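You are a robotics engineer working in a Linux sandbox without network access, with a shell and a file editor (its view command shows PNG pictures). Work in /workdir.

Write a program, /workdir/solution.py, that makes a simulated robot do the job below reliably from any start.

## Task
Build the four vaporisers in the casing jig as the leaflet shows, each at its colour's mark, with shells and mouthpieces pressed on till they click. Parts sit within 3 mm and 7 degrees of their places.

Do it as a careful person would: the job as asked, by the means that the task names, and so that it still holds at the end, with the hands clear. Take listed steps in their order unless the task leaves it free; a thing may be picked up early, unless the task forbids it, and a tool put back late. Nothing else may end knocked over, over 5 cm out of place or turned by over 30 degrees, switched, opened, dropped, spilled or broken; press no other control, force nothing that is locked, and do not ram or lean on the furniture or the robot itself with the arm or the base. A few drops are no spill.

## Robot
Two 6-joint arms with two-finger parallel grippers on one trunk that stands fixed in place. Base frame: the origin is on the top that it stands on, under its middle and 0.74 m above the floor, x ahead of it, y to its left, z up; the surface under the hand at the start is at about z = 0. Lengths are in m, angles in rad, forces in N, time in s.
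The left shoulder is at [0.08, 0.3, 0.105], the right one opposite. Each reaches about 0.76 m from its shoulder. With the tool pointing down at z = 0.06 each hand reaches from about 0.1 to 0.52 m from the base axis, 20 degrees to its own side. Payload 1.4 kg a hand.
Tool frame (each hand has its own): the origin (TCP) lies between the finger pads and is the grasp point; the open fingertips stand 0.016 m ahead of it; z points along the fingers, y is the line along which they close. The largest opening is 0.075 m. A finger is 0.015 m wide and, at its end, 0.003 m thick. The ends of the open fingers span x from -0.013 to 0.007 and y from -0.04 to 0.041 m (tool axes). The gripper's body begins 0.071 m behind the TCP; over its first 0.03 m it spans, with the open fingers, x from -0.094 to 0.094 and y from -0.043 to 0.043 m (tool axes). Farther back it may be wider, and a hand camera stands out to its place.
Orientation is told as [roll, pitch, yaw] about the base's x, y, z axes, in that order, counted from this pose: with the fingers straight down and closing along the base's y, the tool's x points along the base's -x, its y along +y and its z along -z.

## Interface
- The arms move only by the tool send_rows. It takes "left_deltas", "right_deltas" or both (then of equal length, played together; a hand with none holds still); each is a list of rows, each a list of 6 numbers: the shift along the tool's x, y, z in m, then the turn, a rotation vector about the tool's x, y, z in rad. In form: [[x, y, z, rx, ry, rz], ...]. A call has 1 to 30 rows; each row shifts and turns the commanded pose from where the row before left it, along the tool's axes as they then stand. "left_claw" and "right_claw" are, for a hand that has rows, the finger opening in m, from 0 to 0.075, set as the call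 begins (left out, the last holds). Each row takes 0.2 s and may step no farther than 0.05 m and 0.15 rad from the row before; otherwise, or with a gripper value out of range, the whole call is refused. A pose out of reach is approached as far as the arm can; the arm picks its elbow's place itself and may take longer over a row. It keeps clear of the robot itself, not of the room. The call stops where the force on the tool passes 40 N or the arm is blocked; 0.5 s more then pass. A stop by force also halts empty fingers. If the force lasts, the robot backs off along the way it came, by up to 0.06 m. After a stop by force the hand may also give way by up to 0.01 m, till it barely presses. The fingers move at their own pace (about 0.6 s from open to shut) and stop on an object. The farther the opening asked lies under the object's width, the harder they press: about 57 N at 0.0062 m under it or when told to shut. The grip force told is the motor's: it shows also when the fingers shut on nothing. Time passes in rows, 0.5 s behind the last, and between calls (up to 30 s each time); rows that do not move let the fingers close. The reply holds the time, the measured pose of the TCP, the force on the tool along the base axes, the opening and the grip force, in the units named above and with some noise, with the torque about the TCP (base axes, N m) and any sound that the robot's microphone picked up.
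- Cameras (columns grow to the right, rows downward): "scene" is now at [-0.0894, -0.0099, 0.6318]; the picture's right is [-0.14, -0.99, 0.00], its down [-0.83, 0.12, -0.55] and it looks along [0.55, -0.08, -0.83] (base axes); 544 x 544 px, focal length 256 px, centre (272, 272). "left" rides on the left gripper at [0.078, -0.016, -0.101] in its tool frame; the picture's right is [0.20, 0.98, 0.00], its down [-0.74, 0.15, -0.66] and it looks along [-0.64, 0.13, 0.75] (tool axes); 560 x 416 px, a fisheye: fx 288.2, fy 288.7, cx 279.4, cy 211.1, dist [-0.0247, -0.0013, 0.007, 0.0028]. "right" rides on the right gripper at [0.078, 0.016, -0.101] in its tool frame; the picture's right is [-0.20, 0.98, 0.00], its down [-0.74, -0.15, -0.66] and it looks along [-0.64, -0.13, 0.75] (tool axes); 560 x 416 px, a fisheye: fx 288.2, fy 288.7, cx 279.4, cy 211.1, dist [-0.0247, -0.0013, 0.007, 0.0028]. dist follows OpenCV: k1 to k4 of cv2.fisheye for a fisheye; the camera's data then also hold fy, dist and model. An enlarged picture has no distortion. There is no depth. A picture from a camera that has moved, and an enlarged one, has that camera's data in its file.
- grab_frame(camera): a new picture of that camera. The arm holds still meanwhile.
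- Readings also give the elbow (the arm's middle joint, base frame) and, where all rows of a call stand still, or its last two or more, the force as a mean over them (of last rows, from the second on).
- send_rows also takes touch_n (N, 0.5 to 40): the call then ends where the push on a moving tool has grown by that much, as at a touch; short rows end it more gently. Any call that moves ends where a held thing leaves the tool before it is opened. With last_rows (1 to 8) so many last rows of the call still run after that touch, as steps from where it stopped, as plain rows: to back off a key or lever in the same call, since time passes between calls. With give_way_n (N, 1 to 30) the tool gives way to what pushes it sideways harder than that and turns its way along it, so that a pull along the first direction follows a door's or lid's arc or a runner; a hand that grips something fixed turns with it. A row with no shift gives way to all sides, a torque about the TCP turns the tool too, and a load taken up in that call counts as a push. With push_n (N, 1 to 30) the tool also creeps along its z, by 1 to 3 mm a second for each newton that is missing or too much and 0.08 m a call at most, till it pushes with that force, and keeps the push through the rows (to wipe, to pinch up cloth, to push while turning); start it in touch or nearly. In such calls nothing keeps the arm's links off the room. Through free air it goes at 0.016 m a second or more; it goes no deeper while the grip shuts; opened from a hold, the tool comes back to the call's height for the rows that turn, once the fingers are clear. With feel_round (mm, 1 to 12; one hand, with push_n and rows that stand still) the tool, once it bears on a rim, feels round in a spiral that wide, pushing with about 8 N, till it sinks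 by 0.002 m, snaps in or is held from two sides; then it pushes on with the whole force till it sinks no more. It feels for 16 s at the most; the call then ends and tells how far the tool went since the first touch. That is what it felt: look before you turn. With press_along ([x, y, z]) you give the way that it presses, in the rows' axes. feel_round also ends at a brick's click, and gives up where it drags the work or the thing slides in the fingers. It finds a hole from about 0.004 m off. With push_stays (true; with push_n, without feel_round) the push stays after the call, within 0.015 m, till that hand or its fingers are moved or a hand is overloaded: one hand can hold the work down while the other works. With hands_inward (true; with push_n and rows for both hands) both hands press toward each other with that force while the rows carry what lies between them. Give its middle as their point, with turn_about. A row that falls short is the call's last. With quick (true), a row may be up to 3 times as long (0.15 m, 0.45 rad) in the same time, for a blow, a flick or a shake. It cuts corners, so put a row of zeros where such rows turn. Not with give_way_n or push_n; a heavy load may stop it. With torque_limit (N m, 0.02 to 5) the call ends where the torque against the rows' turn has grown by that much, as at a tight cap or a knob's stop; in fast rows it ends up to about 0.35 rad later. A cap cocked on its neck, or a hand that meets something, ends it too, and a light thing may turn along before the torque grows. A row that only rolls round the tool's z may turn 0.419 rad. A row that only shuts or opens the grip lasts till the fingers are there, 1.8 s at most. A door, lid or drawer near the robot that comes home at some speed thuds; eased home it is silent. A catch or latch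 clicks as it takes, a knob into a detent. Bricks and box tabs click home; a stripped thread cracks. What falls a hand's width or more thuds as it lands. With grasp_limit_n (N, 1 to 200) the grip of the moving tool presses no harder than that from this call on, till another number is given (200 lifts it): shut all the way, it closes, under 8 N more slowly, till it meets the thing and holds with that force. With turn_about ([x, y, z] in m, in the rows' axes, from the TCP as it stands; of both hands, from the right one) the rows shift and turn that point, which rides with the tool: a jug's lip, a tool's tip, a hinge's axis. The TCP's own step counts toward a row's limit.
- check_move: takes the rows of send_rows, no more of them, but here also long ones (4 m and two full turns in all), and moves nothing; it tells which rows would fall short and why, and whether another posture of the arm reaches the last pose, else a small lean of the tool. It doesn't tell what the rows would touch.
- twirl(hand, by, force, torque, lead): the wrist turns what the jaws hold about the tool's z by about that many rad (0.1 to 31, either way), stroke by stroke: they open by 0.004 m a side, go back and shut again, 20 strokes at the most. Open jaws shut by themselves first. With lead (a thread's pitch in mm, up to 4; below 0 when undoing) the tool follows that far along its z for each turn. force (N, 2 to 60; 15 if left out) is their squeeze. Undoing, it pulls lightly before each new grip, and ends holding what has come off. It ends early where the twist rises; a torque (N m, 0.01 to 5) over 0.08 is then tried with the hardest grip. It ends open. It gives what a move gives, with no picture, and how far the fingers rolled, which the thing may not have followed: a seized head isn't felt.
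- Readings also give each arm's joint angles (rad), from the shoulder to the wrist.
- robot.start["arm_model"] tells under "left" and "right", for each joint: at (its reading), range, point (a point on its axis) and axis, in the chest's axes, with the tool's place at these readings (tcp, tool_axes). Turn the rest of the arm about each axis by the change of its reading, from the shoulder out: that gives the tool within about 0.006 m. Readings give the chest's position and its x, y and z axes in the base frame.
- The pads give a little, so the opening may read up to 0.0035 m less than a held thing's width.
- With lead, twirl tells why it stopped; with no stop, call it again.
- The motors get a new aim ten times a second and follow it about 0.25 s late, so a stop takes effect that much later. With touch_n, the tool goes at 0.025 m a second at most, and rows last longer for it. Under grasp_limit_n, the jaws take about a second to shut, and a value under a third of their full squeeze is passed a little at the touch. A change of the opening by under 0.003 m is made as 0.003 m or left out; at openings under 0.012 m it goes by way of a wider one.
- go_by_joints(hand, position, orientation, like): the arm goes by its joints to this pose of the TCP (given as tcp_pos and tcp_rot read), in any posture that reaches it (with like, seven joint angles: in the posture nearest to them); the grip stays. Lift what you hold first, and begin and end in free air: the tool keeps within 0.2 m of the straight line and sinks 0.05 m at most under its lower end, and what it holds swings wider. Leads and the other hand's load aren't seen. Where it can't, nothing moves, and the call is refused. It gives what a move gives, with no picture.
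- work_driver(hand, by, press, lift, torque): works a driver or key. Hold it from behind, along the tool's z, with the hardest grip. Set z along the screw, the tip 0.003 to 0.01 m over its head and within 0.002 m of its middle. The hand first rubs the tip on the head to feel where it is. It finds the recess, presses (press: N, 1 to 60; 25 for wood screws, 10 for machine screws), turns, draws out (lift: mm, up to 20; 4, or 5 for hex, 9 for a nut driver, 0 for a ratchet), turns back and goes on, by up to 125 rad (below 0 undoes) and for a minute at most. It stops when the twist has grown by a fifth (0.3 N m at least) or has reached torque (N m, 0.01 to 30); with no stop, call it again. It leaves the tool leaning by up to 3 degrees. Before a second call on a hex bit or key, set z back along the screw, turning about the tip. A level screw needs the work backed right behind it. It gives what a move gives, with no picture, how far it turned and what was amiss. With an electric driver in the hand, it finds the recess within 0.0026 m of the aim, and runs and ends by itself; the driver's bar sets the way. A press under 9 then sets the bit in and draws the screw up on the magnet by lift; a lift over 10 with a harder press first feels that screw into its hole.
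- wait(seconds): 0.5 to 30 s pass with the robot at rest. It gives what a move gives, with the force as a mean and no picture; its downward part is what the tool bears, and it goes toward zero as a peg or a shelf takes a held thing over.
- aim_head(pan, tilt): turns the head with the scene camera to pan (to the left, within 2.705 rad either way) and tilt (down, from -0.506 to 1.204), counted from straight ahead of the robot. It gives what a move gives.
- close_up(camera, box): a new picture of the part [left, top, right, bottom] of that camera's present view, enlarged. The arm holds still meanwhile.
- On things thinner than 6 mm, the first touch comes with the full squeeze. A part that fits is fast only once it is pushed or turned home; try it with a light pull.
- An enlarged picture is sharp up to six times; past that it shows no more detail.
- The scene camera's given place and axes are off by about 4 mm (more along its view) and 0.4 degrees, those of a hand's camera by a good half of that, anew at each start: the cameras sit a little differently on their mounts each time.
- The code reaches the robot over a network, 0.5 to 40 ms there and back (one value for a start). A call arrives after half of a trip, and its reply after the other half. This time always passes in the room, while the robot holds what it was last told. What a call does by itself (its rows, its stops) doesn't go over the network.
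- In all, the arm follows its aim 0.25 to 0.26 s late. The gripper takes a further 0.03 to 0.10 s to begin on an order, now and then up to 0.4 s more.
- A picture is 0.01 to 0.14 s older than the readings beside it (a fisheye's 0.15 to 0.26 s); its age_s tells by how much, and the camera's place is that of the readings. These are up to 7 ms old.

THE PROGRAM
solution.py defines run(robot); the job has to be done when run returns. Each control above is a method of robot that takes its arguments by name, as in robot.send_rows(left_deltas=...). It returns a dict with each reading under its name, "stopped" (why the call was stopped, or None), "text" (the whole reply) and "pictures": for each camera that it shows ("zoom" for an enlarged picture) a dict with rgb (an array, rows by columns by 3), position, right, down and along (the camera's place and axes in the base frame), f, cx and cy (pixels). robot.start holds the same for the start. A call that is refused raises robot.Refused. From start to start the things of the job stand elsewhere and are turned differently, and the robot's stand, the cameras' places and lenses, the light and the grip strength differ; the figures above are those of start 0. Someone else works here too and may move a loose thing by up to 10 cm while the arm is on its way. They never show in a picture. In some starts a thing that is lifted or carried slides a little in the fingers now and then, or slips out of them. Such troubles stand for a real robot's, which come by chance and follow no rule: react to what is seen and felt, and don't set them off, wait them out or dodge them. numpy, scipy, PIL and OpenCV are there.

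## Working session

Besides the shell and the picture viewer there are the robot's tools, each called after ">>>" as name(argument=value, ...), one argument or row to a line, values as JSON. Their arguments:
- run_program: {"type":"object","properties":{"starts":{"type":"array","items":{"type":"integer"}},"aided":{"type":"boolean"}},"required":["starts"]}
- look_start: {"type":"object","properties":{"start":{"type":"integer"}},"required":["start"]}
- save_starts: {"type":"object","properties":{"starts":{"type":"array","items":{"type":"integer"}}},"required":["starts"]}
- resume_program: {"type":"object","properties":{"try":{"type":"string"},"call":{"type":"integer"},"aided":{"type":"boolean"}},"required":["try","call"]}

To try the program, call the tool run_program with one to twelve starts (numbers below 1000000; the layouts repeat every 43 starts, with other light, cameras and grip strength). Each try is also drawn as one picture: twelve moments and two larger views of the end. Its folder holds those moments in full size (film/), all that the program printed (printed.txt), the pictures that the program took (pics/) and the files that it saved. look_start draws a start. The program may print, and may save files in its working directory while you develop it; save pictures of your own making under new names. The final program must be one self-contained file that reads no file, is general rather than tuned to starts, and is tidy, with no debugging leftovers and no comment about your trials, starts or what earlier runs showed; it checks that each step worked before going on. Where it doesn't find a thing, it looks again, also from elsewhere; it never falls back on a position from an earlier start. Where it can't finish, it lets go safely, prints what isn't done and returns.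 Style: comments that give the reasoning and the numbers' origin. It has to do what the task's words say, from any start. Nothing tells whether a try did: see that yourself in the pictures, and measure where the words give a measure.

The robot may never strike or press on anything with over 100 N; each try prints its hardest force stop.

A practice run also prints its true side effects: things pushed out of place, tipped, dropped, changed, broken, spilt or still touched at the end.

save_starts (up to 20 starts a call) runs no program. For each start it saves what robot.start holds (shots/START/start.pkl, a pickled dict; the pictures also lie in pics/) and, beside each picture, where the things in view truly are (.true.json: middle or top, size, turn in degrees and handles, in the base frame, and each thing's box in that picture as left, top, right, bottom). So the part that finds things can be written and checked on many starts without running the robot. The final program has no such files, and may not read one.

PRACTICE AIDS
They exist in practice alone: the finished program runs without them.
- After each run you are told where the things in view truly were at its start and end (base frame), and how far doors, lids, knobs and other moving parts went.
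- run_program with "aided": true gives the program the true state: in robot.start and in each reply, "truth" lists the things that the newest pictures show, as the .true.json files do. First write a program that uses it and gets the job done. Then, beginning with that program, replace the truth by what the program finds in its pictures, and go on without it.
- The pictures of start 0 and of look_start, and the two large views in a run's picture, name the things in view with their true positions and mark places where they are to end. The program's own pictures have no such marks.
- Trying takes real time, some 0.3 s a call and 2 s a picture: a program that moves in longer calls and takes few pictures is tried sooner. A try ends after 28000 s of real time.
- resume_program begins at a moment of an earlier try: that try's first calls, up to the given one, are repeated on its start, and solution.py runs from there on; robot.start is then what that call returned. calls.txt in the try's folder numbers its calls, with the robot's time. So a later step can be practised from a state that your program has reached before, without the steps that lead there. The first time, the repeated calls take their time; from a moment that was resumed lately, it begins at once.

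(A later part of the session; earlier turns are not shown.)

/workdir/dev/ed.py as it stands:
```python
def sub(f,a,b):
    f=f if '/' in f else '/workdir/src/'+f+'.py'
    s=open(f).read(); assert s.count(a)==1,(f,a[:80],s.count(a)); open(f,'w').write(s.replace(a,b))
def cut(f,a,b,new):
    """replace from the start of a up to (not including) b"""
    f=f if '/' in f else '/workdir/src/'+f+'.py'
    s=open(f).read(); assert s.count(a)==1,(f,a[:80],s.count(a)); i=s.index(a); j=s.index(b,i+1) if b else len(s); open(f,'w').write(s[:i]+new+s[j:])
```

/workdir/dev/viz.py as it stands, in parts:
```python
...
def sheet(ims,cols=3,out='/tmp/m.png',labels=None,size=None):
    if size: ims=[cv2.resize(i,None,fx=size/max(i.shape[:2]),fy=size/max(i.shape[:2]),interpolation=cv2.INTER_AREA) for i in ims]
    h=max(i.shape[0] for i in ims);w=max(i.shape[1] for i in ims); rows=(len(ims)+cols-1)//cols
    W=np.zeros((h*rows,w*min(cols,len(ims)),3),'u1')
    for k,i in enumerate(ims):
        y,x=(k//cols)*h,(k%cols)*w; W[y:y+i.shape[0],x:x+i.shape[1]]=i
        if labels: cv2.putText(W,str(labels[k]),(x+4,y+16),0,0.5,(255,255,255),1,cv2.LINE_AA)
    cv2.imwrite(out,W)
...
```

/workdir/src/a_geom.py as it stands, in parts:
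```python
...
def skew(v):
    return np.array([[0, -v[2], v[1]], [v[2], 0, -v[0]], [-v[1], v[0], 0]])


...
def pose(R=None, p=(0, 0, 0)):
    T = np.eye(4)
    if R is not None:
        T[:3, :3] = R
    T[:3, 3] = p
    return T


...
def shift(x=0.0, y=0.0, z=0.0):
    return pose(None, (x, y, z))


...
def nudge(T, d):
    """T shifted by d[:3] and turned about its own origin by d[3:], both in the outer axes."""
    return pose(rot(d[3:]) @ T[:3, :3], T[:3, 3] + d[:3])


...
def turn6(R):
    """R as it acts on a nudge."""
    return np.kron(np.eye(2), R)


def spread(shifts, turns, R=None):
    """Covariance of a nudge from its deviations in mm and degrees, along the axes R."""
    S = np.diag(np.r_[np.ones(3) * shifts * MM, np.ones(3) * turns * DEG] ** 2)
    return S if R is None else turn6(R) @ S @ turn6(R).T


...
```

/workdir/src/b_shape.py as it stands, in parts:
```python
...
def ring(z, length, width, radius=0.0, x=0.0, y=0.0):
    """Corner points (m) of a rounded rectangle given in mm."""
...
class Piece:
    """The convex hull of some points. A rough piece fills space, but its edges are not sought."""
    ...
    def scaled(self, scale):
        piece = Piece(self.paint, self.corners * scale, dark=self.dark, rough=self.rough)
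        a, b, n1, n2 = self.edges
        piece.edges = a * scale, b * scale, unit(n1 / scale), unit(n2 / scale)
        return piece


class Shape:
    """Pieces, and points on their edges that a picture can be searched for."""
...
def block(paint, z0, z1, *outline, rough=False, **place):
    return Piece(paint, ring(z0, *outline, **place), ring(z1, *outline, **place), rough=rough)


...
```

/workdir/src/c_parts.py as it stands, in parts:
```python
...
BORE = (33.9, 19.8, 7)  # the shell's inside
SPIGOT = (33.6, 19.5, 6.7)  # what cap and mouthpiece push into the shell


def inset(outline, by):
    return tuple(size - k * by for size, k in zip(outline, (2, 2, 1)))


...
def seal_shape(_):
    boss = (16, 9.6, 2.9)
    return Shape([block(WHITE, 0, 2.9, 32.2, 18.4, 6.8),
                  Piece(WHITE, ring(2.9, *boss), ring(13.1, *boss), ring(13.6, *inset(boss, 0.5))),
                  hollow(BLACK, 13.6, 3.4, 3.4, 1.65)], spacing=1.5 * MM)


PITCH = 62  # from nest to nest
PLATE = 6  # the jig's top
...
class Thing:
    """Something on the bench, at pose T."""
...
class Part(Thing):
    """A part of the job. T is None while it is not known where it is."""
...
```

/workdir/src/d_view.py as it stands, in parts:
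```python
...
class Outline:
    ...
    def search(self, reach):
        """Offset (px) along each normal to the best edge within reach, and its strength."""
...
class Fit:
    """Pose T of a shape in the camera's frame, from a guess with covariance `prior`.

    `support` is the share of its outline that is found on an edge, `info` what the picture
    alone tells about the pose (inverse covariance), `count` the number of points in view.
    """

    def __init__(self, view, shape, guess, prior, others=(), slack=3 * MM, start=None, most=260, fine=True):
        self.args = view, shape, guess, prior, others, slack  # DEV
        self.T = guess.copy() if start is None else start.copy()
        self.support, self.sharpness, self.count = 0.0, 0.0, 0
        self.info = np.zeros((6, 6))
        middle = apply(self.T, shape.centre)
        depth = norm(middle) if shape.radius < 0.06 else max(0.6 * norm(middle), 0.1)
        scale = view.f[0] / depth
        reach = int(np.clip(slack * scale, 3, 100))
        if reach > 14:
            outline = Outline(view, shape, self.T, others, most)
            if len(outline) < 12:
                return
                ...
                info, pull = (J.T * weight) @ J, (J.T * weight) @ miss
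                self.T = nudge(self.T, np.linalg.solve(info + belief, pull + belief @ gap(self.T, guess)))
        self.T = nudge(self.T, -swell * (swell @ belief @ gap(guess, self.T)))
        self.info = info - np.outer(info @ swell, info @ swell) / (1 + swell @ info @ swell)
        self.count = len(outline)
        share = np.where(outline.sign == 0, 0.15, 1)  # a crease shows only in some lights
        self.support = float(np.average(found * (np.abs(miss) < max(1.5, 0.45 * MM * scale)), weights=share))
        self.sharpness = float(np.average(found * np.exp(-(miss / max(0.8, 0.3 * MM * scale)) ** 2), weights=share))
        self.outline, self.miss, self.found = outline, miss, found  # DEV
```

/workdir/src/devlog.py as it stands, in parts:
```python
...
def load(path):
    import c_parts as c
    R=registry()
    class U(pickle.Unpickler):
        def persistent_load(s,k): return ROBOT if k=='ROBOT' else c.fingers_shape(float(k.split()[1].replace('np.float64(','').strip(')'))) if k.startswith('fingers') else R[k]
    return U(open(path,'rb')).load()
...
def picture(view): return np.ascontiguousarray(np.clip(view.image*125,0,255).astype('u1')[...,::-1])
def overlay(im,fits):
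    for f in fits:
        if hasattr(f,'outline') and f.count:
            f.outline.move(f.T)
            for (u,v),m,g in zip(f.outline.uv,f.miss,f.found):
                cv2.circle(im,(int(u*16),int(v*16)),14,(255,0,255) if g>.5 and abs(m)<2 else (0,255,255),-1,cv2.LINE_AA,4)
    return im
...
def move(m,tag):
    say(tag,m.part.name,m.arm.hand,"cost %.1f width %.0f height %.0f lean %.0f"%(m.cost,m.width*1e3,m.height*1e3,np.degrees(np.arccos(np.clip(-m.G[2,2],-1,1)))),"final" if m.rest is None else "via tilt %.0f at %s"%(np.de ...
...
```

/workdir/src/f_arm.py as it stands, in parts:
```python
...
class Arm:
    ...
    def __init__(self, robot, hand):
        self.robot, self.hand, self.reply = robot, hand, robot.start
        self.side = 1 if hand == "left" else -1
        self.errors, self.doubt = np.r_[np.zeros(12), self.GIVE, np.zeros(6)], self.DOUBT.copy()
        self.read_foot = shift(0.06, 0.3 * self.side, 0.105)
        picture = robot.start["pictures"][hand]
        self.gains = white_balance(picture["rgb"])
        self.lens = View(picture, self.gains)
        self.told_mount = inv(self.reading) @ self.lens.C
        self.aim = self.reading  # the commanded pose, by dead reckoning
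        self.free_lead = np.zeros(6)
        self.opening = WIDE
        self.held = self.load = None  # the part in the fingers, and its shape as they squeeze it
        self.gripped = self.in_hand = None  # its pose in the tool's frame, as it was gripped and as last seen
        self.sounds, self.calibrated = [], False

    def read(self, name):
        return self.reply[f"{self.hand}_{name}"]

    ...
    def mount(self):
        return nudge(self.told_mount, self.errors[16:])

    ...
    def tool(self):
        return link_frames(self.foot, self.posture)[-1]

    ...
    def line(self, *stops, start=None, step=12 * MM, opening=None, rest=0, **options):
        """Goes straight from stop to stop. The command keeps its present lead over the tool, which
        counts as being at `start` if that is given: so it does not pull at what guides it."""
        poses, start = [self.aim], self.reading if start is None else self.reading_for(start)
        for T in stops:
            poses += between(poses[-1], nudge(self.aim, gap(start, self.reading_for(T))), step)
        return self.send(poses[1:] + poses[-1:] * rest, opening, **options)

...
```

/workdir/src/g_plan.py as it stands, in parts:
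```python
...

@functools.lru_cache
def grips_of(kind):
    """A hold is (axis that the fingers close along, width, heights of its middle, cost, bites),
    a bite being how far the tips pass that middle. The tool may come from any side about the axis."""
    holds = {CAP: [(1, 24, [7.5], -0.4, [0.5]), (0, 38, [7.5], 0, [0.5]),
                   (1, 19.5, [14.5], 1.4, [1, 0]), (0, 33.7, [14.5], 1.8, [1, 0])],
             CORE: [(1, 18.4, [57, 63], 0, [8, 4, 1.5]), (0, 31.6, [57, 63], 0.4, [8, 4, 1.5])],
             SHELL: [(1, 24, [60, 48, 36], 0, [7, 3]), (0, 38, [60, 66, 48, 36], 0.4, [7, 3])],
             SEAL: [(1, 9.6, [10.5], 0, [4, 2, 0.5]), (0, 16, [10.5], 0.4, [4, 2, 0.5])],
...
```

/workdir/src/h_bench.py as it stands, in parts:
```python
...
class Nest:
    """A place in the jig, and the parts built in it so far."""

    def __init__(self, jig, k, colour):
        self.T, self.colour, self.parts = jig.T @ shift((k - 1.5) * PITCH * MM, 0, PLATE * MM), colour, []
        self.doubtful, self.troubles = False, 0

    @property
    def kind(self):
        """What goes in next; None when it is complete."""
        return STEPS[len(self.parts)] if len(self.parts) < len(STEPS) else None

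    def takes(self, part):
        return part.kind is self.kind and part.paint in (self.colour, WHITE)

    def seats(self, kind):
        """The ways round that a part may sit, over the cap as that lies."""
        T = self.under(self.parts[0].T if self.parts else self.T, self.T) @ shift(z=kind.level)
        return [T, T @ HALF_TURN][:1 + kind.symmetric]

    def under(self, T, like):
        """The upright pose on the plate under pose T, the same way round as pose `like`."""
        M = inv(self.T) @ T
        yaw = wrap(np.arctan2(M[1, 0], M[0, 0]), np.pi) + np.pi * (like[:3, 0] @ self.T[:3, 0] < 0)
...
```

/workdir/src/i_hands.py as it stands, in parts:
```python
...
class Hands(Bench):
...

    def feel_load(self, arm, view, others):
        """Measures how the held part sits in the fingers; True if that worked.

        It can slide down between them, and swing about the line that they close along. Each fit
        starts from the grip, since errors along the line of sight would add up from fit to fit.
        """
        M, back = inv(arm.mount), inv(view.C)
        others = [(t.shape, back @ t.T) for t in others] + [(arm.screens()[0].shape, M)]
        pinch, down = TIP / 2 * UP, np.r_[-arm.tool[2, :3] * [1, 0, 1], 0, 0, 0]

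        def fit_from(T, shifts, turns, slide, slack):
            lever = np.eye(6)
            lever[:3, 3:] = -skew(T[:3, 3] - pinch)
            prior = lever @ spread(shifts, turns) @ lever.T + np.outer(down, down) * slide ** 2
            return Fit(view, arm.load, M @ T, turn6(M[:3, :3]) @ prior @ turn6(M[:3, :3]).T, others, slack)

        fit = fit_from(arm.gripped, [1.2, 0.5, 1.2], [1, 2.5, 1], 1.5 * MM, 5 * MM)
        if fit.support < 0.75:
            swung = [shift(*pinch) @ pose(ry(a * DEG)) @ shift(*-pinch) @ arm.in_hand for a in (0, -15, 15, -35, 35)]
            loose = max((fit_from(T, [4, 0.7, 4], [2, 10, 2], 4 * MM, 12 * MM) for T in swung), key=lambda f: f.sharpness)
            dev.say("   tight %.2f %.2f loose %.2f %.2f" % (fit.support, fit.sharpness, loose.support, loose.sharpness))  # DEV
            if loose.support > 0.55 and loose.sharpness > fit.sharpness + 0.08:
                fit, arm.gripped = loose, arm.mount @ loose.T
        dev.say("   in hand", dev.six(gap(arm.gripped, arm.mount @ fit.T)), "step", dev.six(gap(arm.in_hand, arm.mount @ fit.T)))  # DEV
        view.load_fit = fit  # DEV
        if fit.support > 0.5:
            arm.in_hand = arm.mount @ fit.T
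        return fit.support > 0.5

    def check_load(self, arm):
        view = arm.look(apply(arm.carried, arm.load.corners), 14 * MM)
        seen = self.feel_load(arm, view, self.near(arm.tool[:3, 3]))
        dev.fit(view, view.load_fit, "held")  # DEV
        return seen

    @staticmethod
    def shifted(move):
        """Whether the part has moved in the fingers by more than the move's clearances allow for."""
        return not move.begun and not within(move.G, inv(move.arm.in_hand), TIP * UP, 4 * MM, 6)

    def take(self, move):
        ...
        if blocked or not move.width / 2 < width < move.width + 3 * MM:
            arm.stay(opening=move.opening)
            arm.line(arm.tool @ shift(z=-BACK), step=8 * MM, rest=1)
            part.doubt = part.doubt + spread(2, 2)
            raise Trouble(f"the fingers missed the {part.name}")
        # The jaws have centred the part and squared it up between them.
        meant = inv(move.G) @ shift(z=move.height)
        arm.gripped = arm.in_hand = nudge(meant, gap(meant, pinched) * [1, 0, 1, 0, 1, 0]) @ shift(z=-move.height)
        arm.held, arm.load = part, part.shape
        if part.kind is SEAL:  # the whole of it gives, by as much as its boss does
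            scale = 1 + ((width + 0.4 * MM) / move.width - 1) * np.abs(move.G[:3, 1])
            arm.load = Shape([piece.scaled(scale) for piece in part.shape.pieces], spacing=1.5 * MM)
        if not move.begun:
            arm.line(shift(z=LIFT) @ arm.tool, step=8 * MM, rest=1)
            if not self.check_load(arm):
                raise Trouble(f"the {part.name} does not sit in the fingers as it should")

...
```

```bash
cd /workdir; export OMP_NUM_THREADS=1 OPENBLAS_NUM_THREADS=1; cat dev/ed.py; python3 - <<'E'
import sys; sys.path[:0]=['dev','src']
from ed import *
sub('src/d_view.py','''    `support` is the share of its outline that is found on an edge, `info` what the picture
    alone tells about the pose (inverse covariance), `count` the number of points in view.
''','''    `support` is the share of its outline that is found on an edge and `sharpness` the share found
    to within 0.3 mm; `info` is what the picture alone tells about the pose (inverse covariance),
    `count` the number of points in view, `evidence` how many more of them fit than would by chance.
''')
sub('src/d_view.py','''        self.support, self.sharpness, self.count = 0.0, 0.0, 0
''','''        self.support, self.sharpness, self.evidence, self.count = 0.0, 0.0, 0.0, 0
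''')
sub('src/d_view.py','''        self.outline, self.miss, self.found = outline, miss, found  # DEV''','''        self.evidence = (self.sharpness - 0.2) * share.sum()
        self.outline, self.miss, self.found = outline, miss, found  # DEV''')
E
cat > dev/heldset.py <<'E'
"""sequences of held-part looks, in the camera's frame"""
import sys,glob,re,pickle; sys.path[:0]=['/workdir/dev','/workdir/src']
import devlog as dev
from i_hands import *
def sequences(runs,pat=''):
    for r in runs:
        for d in sorted(glob.glob(f'/workdir/runs/{r:03d}_start*')):
            seq=[];name=''
            for l in open(d+'/dev.txt').read().split('\n')+['0 0 MOVE end left']:
                m=re.search(r'MOVE (.*?) (left|right)(.*)',l)
                if m:
                    if seq: yield d[14:],name,seq
                    seq=[];name=m.group(1)+m.group(3)
                m=re.search(r'#(\d+) (held|aim) sup',l)
                if m and re.search(pat,name):
                    tag,view,fits=dev.load(f'{d}/fits/{int(m.group(1)):03d}.pkl')
                    c=[f for f in fits if f.args[1] is not JIG and len(f.args[4]) and hasattr(f.args[4][-1][0],'opening')]
                    if c: seq.append((int(m.group(1)),view,c[0]))
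E
python3 - <<'E'
import sys; sys.path[:0]=['dev','src']
from heldset import *
for d,name,seq in sequences([11,14,15,16],'seal'):
    print(d,name[:50],[(n,round(f.args[4][-1][0].opening*1e3,1),round(f.support,2),f.count) for n,v,f in seq][:7])
E
```

```text
def sub(f,a,b):
    f=f if '/' in f else '/workdir/src/'+f+'.py'
    s=open(f).read(); assert s.count(a)==1,(f,a[:80],s.count(a)); open(f,'w').write(s.replace(a,b))
def cut(f,a,b,new):
    """replace from the start of a up to (not including) b"""
    f=f if '/' in f else '/workdir/src/'+f+'.py'
    s=open(f).read(); assert s.count(a)==1,(f,a[:80],s.count(a)); i=s.index(a); j=s.index(b,i+1) if b else len(s); open(f,'w').write(s[:i]+new+s[j:])
011_start0 top seal cost 2.4 width 9 height 10 lean 15 final [(41, 5.1, 0.56, 127), (43, 5.1, 0.53, 119), (44, 5.1, 0.62, 122), (45, 5.1, 0.3, 131), (46, 5.1, 0.34, 133), (47, 5.1, 0.36, 133), (48, 5.1, 0.29, 133)]
011_start10 top seal cost 2.1 width 9 height 10 lean 8 final [(52, 5.3, 0.57, 124), (54, 5.3, 0.72, 142), (55, 5.3, 0.6, 155), (56, 5.3, 0.49, 150), (57, 5.3, 0.48, 158), (58, 5.3, 0.43, 158), (59, 5.3, 0.47, 157)]
011_start11 top seal cost 2.2 width 9 height 10 lean 8 final [(47, 5.3, 0.56, 124), (49, 5.3, 0.5, 136), (50, 5.3, 0.69, 157), (51, 5.3, 0.64, 164), (52, 5.3, 0.64, 171), (53, 5.3, 0.47, 170), (54, 5.3, 0.67, 172)]
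014_start0 top seal cost 1.2 width 9 height 10 lean 12 final [(48, 6.6, 0.6, 130), (49, 6.6, 0.74, 128), (50, 6.6, 0.65, 50), (51, 6.6, 0.63, 101), (52, 7.0, 0.64, 123), (53, 7.4, 0.93, 42), (54, 7.4, 0.43, 116)]
014_start10 top seal cost 1.0 width 9 height 10 lean 6 final [(52, 6.8, 0.55, 121), (53, 6.8, 0.7, 119), (54, 6.5, 0.7, 130), (55, 6.8, 0.57, 173), (56, 6.8, 0.6, 177), (57, 7.6, 0.54, 169), (58, 7.6, 0.55, 167)]
014_start11 top seal cost 1.1 width 9 height 10 lean 12 final [(52, 6.6, 0.54, 99), (53, 6.6, 0.56, 118), (54, 6.6, 0.7, 163), (55, 6.6, 0.51, 160), (56, 6.6, 0.61, 168), (57, 7.3, 0.53, 125), (58, 9.5, 0.76, 145)]
016_start0 top seal cost 1.5 width 10 height 10 lean 6 final [(39, 6.6, 0.77, 119), (40, 6.6, 0.74, 139), (41, 6.6, 0.74, 140)]
016_start0 top seal cost 1.5 width 10 height 10 lean 12 final [(44, 5.9, 0.78, 132), (45, 5.9, 0.83, 131), (46, 5.9, 0.8, 135), (47, 5.9, 0.77, 135), (48, 5.9, 0.82, 134)]
016_start10 top seal cost 1.4 width 10 height 10 lean 6 final [(58, 6.8, 0.94, 132), (59, 6.8, 0.87, 135), (60, 6.8, 0.7, 25)]
016_start11 top seal cost 1.5 width 10 height 10 lean 12 final [(54, 6.6, 0.64, 125), (55, 6.6, 0.6, 123), (56, 6.6, 0.6, 136)]
016_start2 top seal cost 1.5 width 10 height 10 lean 12 final [(58, 7.1, 0.97, 136), (59, 7.1, 0.83, 135), (60, 7.1, 0.71, 146)]
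```

```bash
cd /workdir; export OMP_NUM_THREADS=1 OPENBLAS_NUM_THREADS=1; python3 - <<'E'
import sys; sys.path[:0]=['dev','src']
from ed import *
sub('c_parts','''PITCH = 62  # from''','''@functools.lru_cache
def squeezed_seal(axis, opening):
    """A seal that is gripped by its boss gives all over, by as much as the boss does."""
    scale = np.where(np.arange(3) == axis, min((opening / MM + 0.4) / BOSS[axis], 1), 1)
    return Shape([piece.scaled(scale) for piece in seal_shape(WHITE).pieces], spacing=1.5 * MM)


PITCH = 62  # from''')
sub('c_parts','''    boss = (16, 9.6, 2.9)
    return Shape([block(WHITE, 0, 2.9, 32.2, 18.4, 6.8),
                  Piece(WHITE, ring(2.9, *boss), ring(13.1, *boss), ring(13.6, *inset(boss, 0.5))),''','''    return Shape([block(WHITE, 0, 2.9, 32.2, 18.4, 6.8),
                  Piece(WHITE, ring(2.9, *BOSS), ring(13.1, *BOSS), ring(13.6, *inset(BOSS, 0.5))),''')
sub('c_parts','''push into the shell
''','''push into the shell
BOSS = (16, 9.6, 2.9)  # on top of the seal
''')
sub('f_arm','''        self.held = self.load = None  # the part in the fingers, and its shape as they squeeze it
        self.gripped = self.in_hand = None  # its pose in the tool's frame, as it was gripped and as last seen
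''','''        self.held = None  # the part in the fingers
        self.gripped = self.in_hand = None  # its pose in the tool's frame, as it was gripped and as it was seen
        self.seen_well = 0.0  # how sharply it was seen so
''')
sub('f_arm','''    @property
    def carried(self):''','''    @property
    def load(self):
        """The shape of the held part."""
        if self.held.kind is SEAL:
            return squeezed_seal(int(np.abs(self.gripped[1, :2]).argmax()), round(self.read("gripper_width"), 4))
        return self.held.shape

    @property
    def carried(self):''')
cut('i_hands','    def feel_load(','    def check_load','''    def feel_load(self, arm, view, others):
        """Measures how the held part sits in the fingers; True if it is seen there.

        It can slide down between them, and swing a little about the line that they close along. But
        it seldom does, while glossy sides and a white ground often make a wrong pose fit fairly well:
        so the pose that it had is given up only for one that fits clearly better.
        """
        M, back = inv(arm.mount), inv(view.C)
        others = [(t.shape, back @ t.T) for t in others] + [(arm.screens()[0].shape, M)]
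        pinch, R = TIP / 2 * UP, turn6(M[:3, :3])
        down = np.r_[-arm.tool[2, :3] * [1, 0, 1], 0, 0, 0]

        def fit_from(start, T, shifts, turns, slide, slack):
            lever = np.eye(6)
            lever[:3, 3:] = -skew(T[:3, 3] - pinch)
            prior = lever @ spread(shifts, turns) @ lever.T + np.outer(down, down) * slide ** 2
            return Fit(view, arm.load, M @ T, R @ prior @ R.T, others, slack, M @ start)

        def swung(degrees):
            return shift(*pinch) @ pose(ry(degrees * DEG)) @ shift(*-pinch) @ arm.in_hand

        # Each fit is tied to the grip, since errors along the line of sight would add up from fit to fit.
        tries = ((1 * MM,) if arm.seen_well else (1 * MM, 2 * MM, 5 * MM))
        fit = max((fit_from(arm.in_hand, arm.gripped, [1, 0.5, 1], [1, 2, 1], MM, slack) for slack in tries),
                  key=lambda f: f.evidence)
        if fit.support < 0.8:
            starts = [nudge(arm.in_hand, down * by * MM) for by in (0, 2, 4, 8)] + [swung(a) for a in (-7, 7)]
            moved = max((fit_from(T, arm.in_hand, [1.5, 0.5, 1.5], [1, 5, 1], 5 * MM, slack)
                         for T in starts for slack in (2 * MM, 6 * MM)[:1 + (T is starts[0])]), key=lambda f: f.evidence)
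            dev.say("   still %.2f %.2f %.0f moved %.2f %.2f %.0f" % (fit.support, fit.sharpness, fit.evidence, moved.support, moved.sharpness, moved.evidence), dev.six(gap(fit.T, moved.T)))  # DEV
            if moved.support > 0.6 and moved.evidence > fit.evidence + 0.15 * max(fit.count, 100):
                fit, arm.gripped, arm.seen_well = moved, arm.mount @ moved.T, 0.0
        dev.say("   in hand", dev.six(gap(arm.gripped, arm.mount @ fit.T)), "step", dev.six(gap(arm.in_hand, arm.mount @ fit.T)), "sharp %.2f" % fit.sharpness)  # DEV
        view.load_fit = fit  # DEV
        seen = fit.support > (0.35 if arm.seen_well else 0.5)
        if seen and fit.sharpness > arm.seen_well - 0.12:
            arm.in_hand, arm.seen_well = arm.mount @ fit.T, max(arm.seen_well, fit.sharpness)
        return seen

''')
cut('i_hands','        arm.held, arm.load = part, part.shape','        if not move.begun:\n            arm.line(shift(z=LIFT)','''        arm.held, arm.seen_well = part, 0.0
''')
E
cat > dev/heldtest.py <<'E'
from heldset import *
import viz
class A:
    def screens(s): return [Thing('f',s.fingers,None)]
    load=Arm.load
    def read(s,k): return s.fingers.opening
runs=[int(x) for x in sys.argv[1].split(',')]; pat=sys.argv[2]; most=int(sys.argv[3]); ims=[]
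log=[]; dev.say=lambda *a: log.append(' '.join(map(str,a)))
for d,name,seq in sequences(runs,pat):
    a=A(); kind=next(k for k in STEPS if k.name in name); a.held=Part(kind,seq[0][2].args[1].paints[0]); a.seen_well=0
    print(d,name[:60])
    for i,(n,view,f) in enumerate(seq[:most]):
        a.fingers,M=f.args[4][-1]; a.mount=inv(M); a.tool=view.C@M
        if i==0:
            g=f.args[2]
            if d.startswith('016_start11') and 'shell' in name and f.args[5]>0.01: g=seq[1][2].args[2]; g=M@shift(z=TIP/2)@pose(ry(-23.4*DEG))@shift(z=-TIP/2)@inv(M)@g
            a.gripped=a.in_hand=a.mount@g
        log.clear(); t=time.time() if 0 else 0
        ok=Hands.feel_load(None,a,view,[Thing('',s,view.C@T) for s,T in f.args[4][:-1]])
        F=view.load_fit
        print('  #%d old %.2f new %.2f'%(n,f.support,F.support),ok,' |'.join(log))
        im=dev.overlay(dev.picture(view),[F]); cv2.putText(im,f'{d} #{n}',(4,18),0,.6,(255,255,255),1); ims.append(im)
viz.sheet(ims[:24],6,size=300)
E
cd dev; time python3 heldtest.py 14,16 seal 3 | cut -c1-230
```

```text
014_start0 top seal cost 1.2 width 9 height 10 lean 12 final
  #48 old 0.60 new 0.93 True    in hand (-0.7 -0.5 -1.4)mm (0.6 1.7 0.3)deg step (-0.7 -0.5 -1.4)mm (0.6 1.7 0.3)deg sharp 0.72
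  #49 old 0.74 new 0.91 True    in hand (-0.7 -0.4 -1.5)mm (0.4 1.8 0.0)deg step (-0.0 0.1 -0.1)mm (-0.3 0.1 -0.2)deg sharp 0.62
  #50 old 0.65 new 0.96 True    in hand (-0.8 -0.5 -1.5)mm (0.4 1.5 0.4)deg step (-0.1 -0.1 0.0)mm (0.0 -0.3 0.4)deg sharp 0.68
014_start10 top seal cost 1.0 width 9 height 10 lean 6 final
  #52 old 0.55 new 0.92 True    in hand (-0.8 0.1 0.0)mm (0.9 1.8 -0.2)deg step (-0.8 0.1 0.0)mm (0.9 1.8 -0.2)deg sharp 0.76
  #53 old 0.70 new 0.87 True    in hand (-0.7 0.3 -0.2)mm (0.6 1.7 -0.5)deg step (0.1 0.2 -0.2)mm (-0.3 -0.1 -0.3)deg sharp 0.67
  #54 old 0.70 new 0.84 True    in hand (-0.4 0.5 -0.7)mm (-0.0 1.7 -0.6)deg step (0.3 0.2 -0.5)mm (-0.6 0.0 -0.1)deg sharp 0.60
014_start11 top seal cost 1.1 width 9 height 10 lean 12 final
  #52 old 0.54 new 0.96 True    still 0.73 0.55 33 moved 0.96 0.82 57 (0.7 -2.3 -2.9)mm (16.7 2.8 2.1)deg |   in hand (0.0 0.0 0.0)mm (0.0 0.0 0.0)deg step (4.5 -0.1 -1.0)mm (-1.0 19.3 0.1)deg sharp 0.82
  #53 old 0.56 new 0.83 True    in hand (0.4 -0.2 -0.2)mm (1.0 1.1 0.7)deg step (0.4 -0.2 -0.2)mm (1.0 1.1 0.7)deg sharp 0.63
  #54 old 0.70 new 0.86 True    in hand (0.2 -0.2 -0.2)mm (0.9 0.5 0.3)deg step (0.2 -0.2 -0.2)mm (0.9 0.5 0.3)deg sharp 0.62
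016_start0 top seal cost 1.5 width 10 height 10 lean 6 final
  #39 old 0.77 new 0.96 True    in hand (0.7 0.1 0.1)mm (0.0 0.8 -0.0)deg step (0.7 0.1 0.1)mm (0.0 0.8 -0.0)deg sharp 0.74
  #40 old 0.74 new 0.90 True    in hand (0.6 0.3 0.1)mm (-0.2 0.9 0.2)deg step (-0.0 0.2 -0.0)mm (-0.2 0.1 0.2)deg sharp 0.70
  #41 old 0.74 new 0.94 True    in hand (0.8 0.2 -0.0)mm (0.0 1.1 0.1)deg step (0.2 -0.1 -0.1)mm (0.2 0.2 -0.1)deg sharp 0.74
016_start0 top seal cost 1.5 width 10 height 10 lean 12 final
  #44 old 0.78 new 0.77 True    still 0.77 0.64 40 moved 0.76 0.64 40 (-0.0 -0.1 0.2)mm (0.2 0.0 0.0)deg |   in hand (0.6 0.5 0.4)mm (-1.2 0.9 0.1)deg step (0.6 0.5 0.4)mm (-1.2 0.9 0.1)deg sharp 0.64
  #45 old 0.83 new 0.79 True    still 0.79 0.59 38 moved 0.82 0.55 35 (0.2 -0.1 -0.8)mm (1.2 0.0 0.8)deg |   in hand (0.8 0.0 0.3)mm (0.7 1.4 -0.0)deg step (0.2 -0.5 -0.1)mm (1.9 0.4 -0.2)deg sharp 0.59
  #46 old 0.80 new 0.80 True    in hand (1.3 0.5 -0.2)mm (-1.0 1.9 -0.5)deg step (0.5 0.5 -0.5)mm (-1.7 0.6 -0.4)deg sharp 0.54
016_start10 top seal cost 1.4 width 10 height 10 lean 6 final
  #58 old 0.94 new 0.94 True    in hand (-0.1 0.0 -0.9)mm (0.1 1.2 -0.0)deg step (-0.1 0.0 -0.9)mm (0.1 1.2 -0.0)deg sharp 0.77
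  #59 old 0.87 new 0.87 True    in hand (0.4 0.2 -0.2)mm (0.1 1.6 -0.3)deg step (0.5 0.2 0.7)mm (-0.0 0.5 -0.3)deg sharp 0.69
  #60 old 0.70 new 0.89 True    in hand (0.4 0.2 -0.2)mm (0.1 1.4 -0.6)deg step (0.0 -0.0 -0.0)mm (0.0 -0.2 -0.3)deg sharp 0.67
016_start11 top seal cost 1.5 width 10 height 10 lean 12 final
  #54 old 0.64 new 0.95 True    in hand (1.1 0.0 -1.0)mm (-0.5 2.8 0.2)deg step (1.1 0.0 -1.0)mm (-0.5 2.8 0.2)deg sharp 0.81
  #55 old 0.60 new 0.83 True    in hand (1.3 -0.1 -1.1)mm (0.2 3.3 -0.3)deg step (0.2 -0.1 -0.1)mm (0.7 0.5 -0.5)deg sharp 0.50
  #56 old 0.60 new 0.78 True    still 0.78 0.54 33 moved 0.77 0.54 34 (0.2 0.0 -2.3)mm (1.4 0.7 0.4)deg |   in hand (1.4 -0.3 -1.5)mm (0.7 2.9 0.6)deg step (0.4 -0.3 -0.5)mm (1.1 0.1 0.4)deg sharp 0.54
016_start2 top seal cost 1.5 width 10 height 10 lean 12 final
  #58 old 0.97 new 0.97 True    in hand (-0.5 0.0 -1.1)mm (0.4 1.2 0.5)deg step (-0.5 0.0 -1.1)mm (0.4 1.2 0.5)deg sharp 0.85
  #59 old 0.83 new 0.86 True    in hand (-0.4 0.1 -1.2)mm (0.3 1.6 -0.7)deg step (0.1 0.1 -0.1)mm (-0.1 0.4 -1.3)deg sharp 0.65
  #60 old 0.71 new 0.89 True    in hand (-0.4 0.1 -1.3)mm (0.3 1.3 -0.7)deg step (0.1 0.0 -0.1)mm (-0.1 0.1 -1.3)deg sharp 0.63
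real	0m4.009s
user	0m3.771s
sys	0m0.224s
```

View /tmp/m.png

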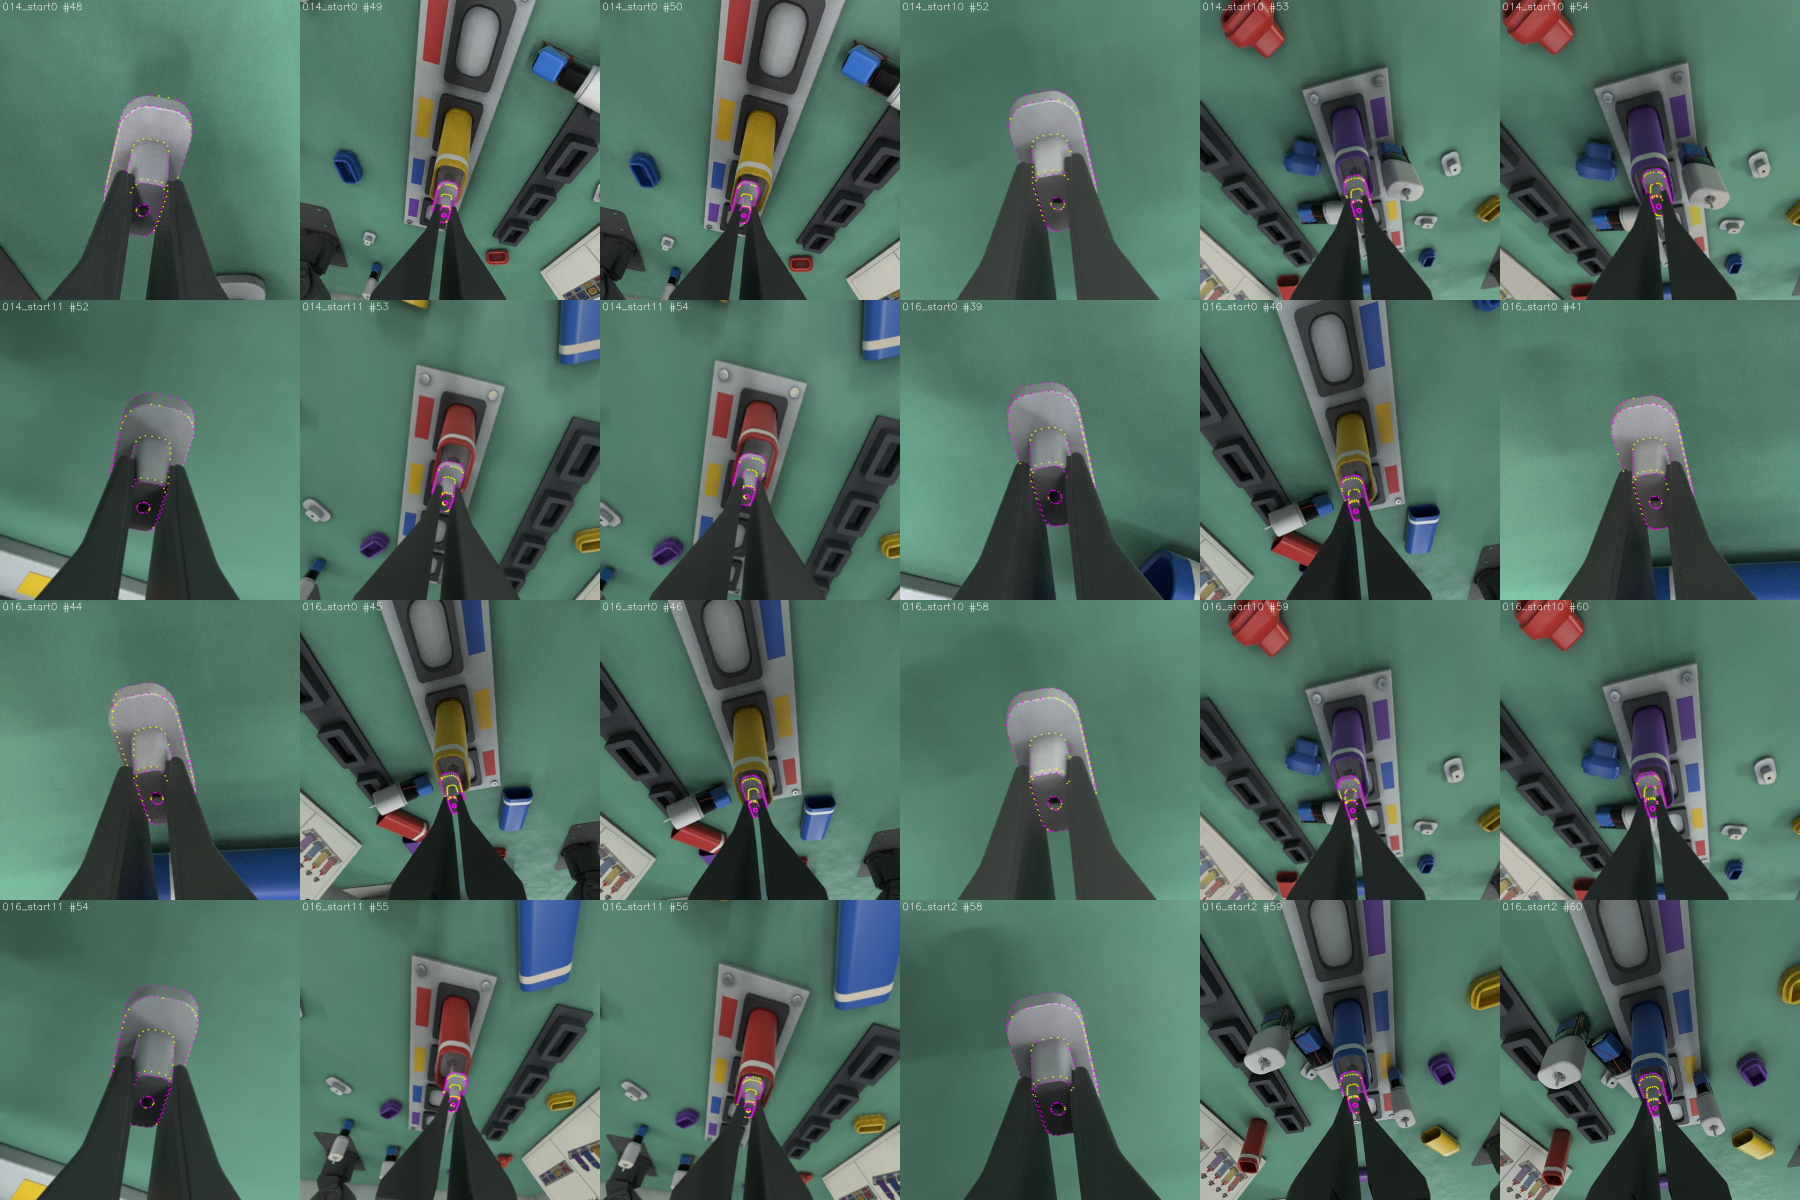

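```bash
cd /workdir/dev; export OMP_NUM_THREADS=1 OPENBLAS_NUM_THREADS=1; python3 - <<'E'
from heldset import *
for d,name,seq in sequences([11,14,16],'seal'):
    n,view,f=seq[0]; out=[]
    for o in np.arange(5,8.1,.4):
        F=max((Fit(view,squeezed_seal(1,round(o*MM,4)),f.args[2],f.args[3]*2,f.args[4],s) for s in(MM,3*MM,6*MM)),key=lambda F:F.sharpness); out.append('%.2f'%F.sharpness)
    print(d,n,'%.1f'%(f.args[4][-1][0].opening*1e3),' '.join(out))
print(np.arange(5,8.1,.4))
E
python3 heldtest.py 16 'shell' 2 | cut -c1-250
```

```text
011_start0 41 5.1 0.57 0.65 0.81 0.79 0.60 0.57 0.51 0.46
011_start10 52 5.3 0.57 0.59 0.71 0.78 0.68 0.64 0.58 0.52
011_start11 47 5.3 0.67 0.65 0.80 0.77 0.64 0.54 0.51 0.49
014_start0 48 6.6 0.46 0.66 0.60 0.70 0.72 0.81 0.70 0.66
014_start10 52 6.8 0.61 0.64 0.67 0.67 0.72 0.75 0.68 0.60
014_start11 52 6.6 0.45 0.50 0.59 0.68 0.83 0.80 0.63 0.60
016_start0 39 6.6 0.55 0.60 0.63 0.72 0.74 0.78 0.68 0.65
016_start0 44 5.9 0.51 0.59 0.63 0.72 0.78 0.68 0.62 0.54
016_start10 58 6.8 0.53 0.57 0.62 0.68 0.74 0.73 0.65 0.59
016_start11 54 6.6 0.42 0.49 0.54 0.62 0.80 0.80 0.63 0.59
016_start2 58 7.1 0.39 0.44 0.49 0.61 0.66 0.82 0.80 0.68
[5.  5.4 5.8 6.2 6.6 7.  7.4 7.8]
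016_start0 yellow shell cost 0.8 width 24 height 36 lean 12 final
  #32 old 0.95 new 0.95 True    in hand (-1.6 0.2 -0.4)mm (-0.0 0.0 0.3)deg step (-1.6 0.2 -0.4)mm (-0.0 0.0 0.3)deg sharp 0.83
  #33 old 0.86 new 0.86 True    in hand (-1.5 0.2 -0.4)mm (0.1 0.1 -0.2)deg step (0.1 -0.0 -0.0)mm (0.1 0.1 -0.6)deg sharp 0.67
016_start10 purple shell cost 6.0 width 38 height 66 lean 78 via tilt 90
  #33 old 0.97 new 0.97 True    in hand (-1.5 1.0 -0.8)mm (0.3 0.4 -0.9)deg step (-1.5 1.0 -0.8)mm (0.3 0.4 -0.9)deg sharp 0.91
  #34 old 0.83 new 0.83 True    in hand (-1.4 1.0 -0.9)mm (0.3 0.5 -0.9)deg step (0.1 -0.0 -0.1)mm (0.0 0.0 -0.0)deg sharp 0.75
016_start10 purple shell cost 2.6 width 38 height 60 lean 54 via tilt 0 
  #37 old 0.81 new 0.81 True    in hand (0.4 -0.3 -2.3)mm (-0.0 -0.8 0.5)deg step (0.4 -0.3 -2.3)mm (-0.0 -0.8 0.5)deg sharp 0.61
  #38 old 0.89 new 0.54 True    still 0.54 0.45 46 moved 0.63 0.56 63 (-0.4 0.2 3.1)mm (1.2 0.2 0.1)deg |   in hand (0.1 0.0 -1.9)mm (-0.2 -1.0 0.2)deg step (-0.4 0.3 0.4)mm (-0.2 -0.2 -0.3)deg sharp 0.45
016_start10 purple shell cost 5.4 width 38 height 60 lean 96 via tilt 90
  #44 old 0.95 new 0.95 True    in hand (0.8 -0.3 -0.4)mm (-0.2 0.1 0.6)deg step (0.8 -0.3 -0.4)mm (-0.2 0.1 0.6)deg sharp 0.83
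  #45 old 0.97 new 0.96 True    in hand (0.7 -0.3 2.1)mm (0.0 0.4 0.6)deg step (-0.0 0.0 2.5)mm (0.3 0.4 -0.0)deg sharp 0.86
016_start10 purple shell cost 2.6 width 38 height 60 lean 60 via tilt 0 
  #48 old 0.89 new 0.89 True    in hand (0.3 -0.4 -0.3)mm (-0.1 -0.0 0.1)deg step (0.3 -0.4 -0.3)mm (-0.1 -0.0 0.1)deg sharp 0.80
016_start10 purple shell cost 0.3 width 24 height 60 lean 12 final
  #51 old 0.96 new 0.96 True    in hand (-0.5 0.3 -0.5)mm (-0.5 -0.2 0.1)deg step (-0.5 0.3 -0.5)mm (-0.5 -0.2 0.1)deg sharp 0.85
  #52 old 0.81 new 0.82 True    in hand (-0.3 0.5 -0.1)mm (-0.7 0.2 0.2)deg step (0.2 0.2 0.4)mm (-0.2 0.4 0.1)deg sharp 0.58
016_start11 red shell cost 3.2 width 38 height 66 lean 54 via tilt 0 at 
  #37 old 0.95 new 0.62 True    still 0.62 0.50 56 moved 0.65 0.48 52 (0.2 -0.0 -0.5)mm (0.0 -0.1 0.2)deg |   in hand (-0.3 -0.7 -0.2)mm (0.4 -1.1 0.6)deg step (-0.3 -0.7 -0.2)mm (0.4 -1.1 0.6)deg sharp 0.50
  #38 old 0.95 new 0.70 True    still 0.70 0.56 69 moved 0.67 0.55 61 (-2.6 16.3 -13.3)mm (-13.9 -4.1 -1.9)deg |   in hand (-1.3 0.5 0.7)mm (-0.6 -1.4 -0.2)deg step (-0.9 1.2 0.9)mm (-0.9 -0.4 -0.8)deg sharp 0.56
016_start11 red shell cost 3.2 width 38 height 60 lean 54 via tilt 0 at 
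  #43 old 0.93 new 0.93 True    in hand (-1.3 1.4 -0.3)mm (-0.9 0.1 -1.2)deg step (-1.3 1.4 -0.3)mm (-0.9 0.1 -1.2)deg sharp 0.87
  #44 old 0.78 new 0.76 True    still 0.76 0.63 80 moved 0.80 0.71 92 (0.1 0.0 0.2)mm (-0.0 0.1 -0.0)deg |   in hand (-1.6 1.3 0.1)mm (-0.9 0.0 -1.2)deg step (-0.4 -0.1 0.4)mm (-0.0 -0.1 0.1)deg sharp 0.63
016_start11 red shell cost 0.5 width 24 height 60 lean 12 final
  #47 old 0.97 new 0.96 True    in hand (-1.2 0.0 -0.3)mm (0.1 -0.2 -0.0)deg step (-1.2 0.0 -0.3)mm (0.1 -0.2 -0.0)deg sharp 0.86
  #48 old 0.97 new 0.97 True    in hand (-1.2 -0.0 -0.2)mm (0.0 -0.2 -0.5)deg step (-0.1 -0.0 0.1)mm (-0.0 0.0 -0.5)deg sharp 0.69
016_start2 blue shell cost 2.9 width 38 height 60 lean 54 via tilt 0 at
  #31 old 0.78 new 0.79 True    still 0.79 0.70 93 moved 0.78 0.70 93 (-0.0 0.0 0.0)mm (-0.0 -0.0 0.0)deg |   in hand (-1.2 0.2 -0.9)mm (0.1 -0.2 -0.3)deg step (-1.2 0.2 -0.9)mm (0.1 -0.2 -0.3)deg sharp 0.70
  #32 old 0.92 new 0.92 True    in hand (-1.4 0.3 -0.6)mm (0.1 -0.2 -0.3)deg step (-0.2 0.0 0.3)mm (0.0 -0.0 -0.0)deg sharp 0.83
016_start2 blue shell cost 0.5 width 24 height 48 lean 12 final
  #35 old 0.89 new 0.90 True    in hand (-0.1 -1.2 -0.4)mm (1.2 0.0 2.8)deg step (-0.1 -1.2 -0.4)mm (1.2 0.0 2.8)deg sharp 0.65
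  #36 old 0.80 new 0.85 True    in hand (-0.2 -1.2 0.1)mm (1.1 0.3 2.5)deg step (-0.1 -0.0 0.6)mm (-0.1 0.3 -0.4)deg sharp 0.57
016_start2 blue shell cost 0.7 width 24 height 48 lean 12 final
  #51 old 0.98 new 0.98 True    in hand (-0.3 0.3 0.1)mm (-0.2 -0.1 0.1)deg step (-0.3 0.3 0.1)mm (-0.2 -0.1 0.1)deg sharp 0.81
  #52 old 0.92 new 0.92 True    in hand (-0.3 0.3 0.1)mm (-0.1 -0.1 -0.1)deg step (-0.0 -0.1 0.0)mm (0.1 -0.0 -0.2)deg sharp 0.74
```

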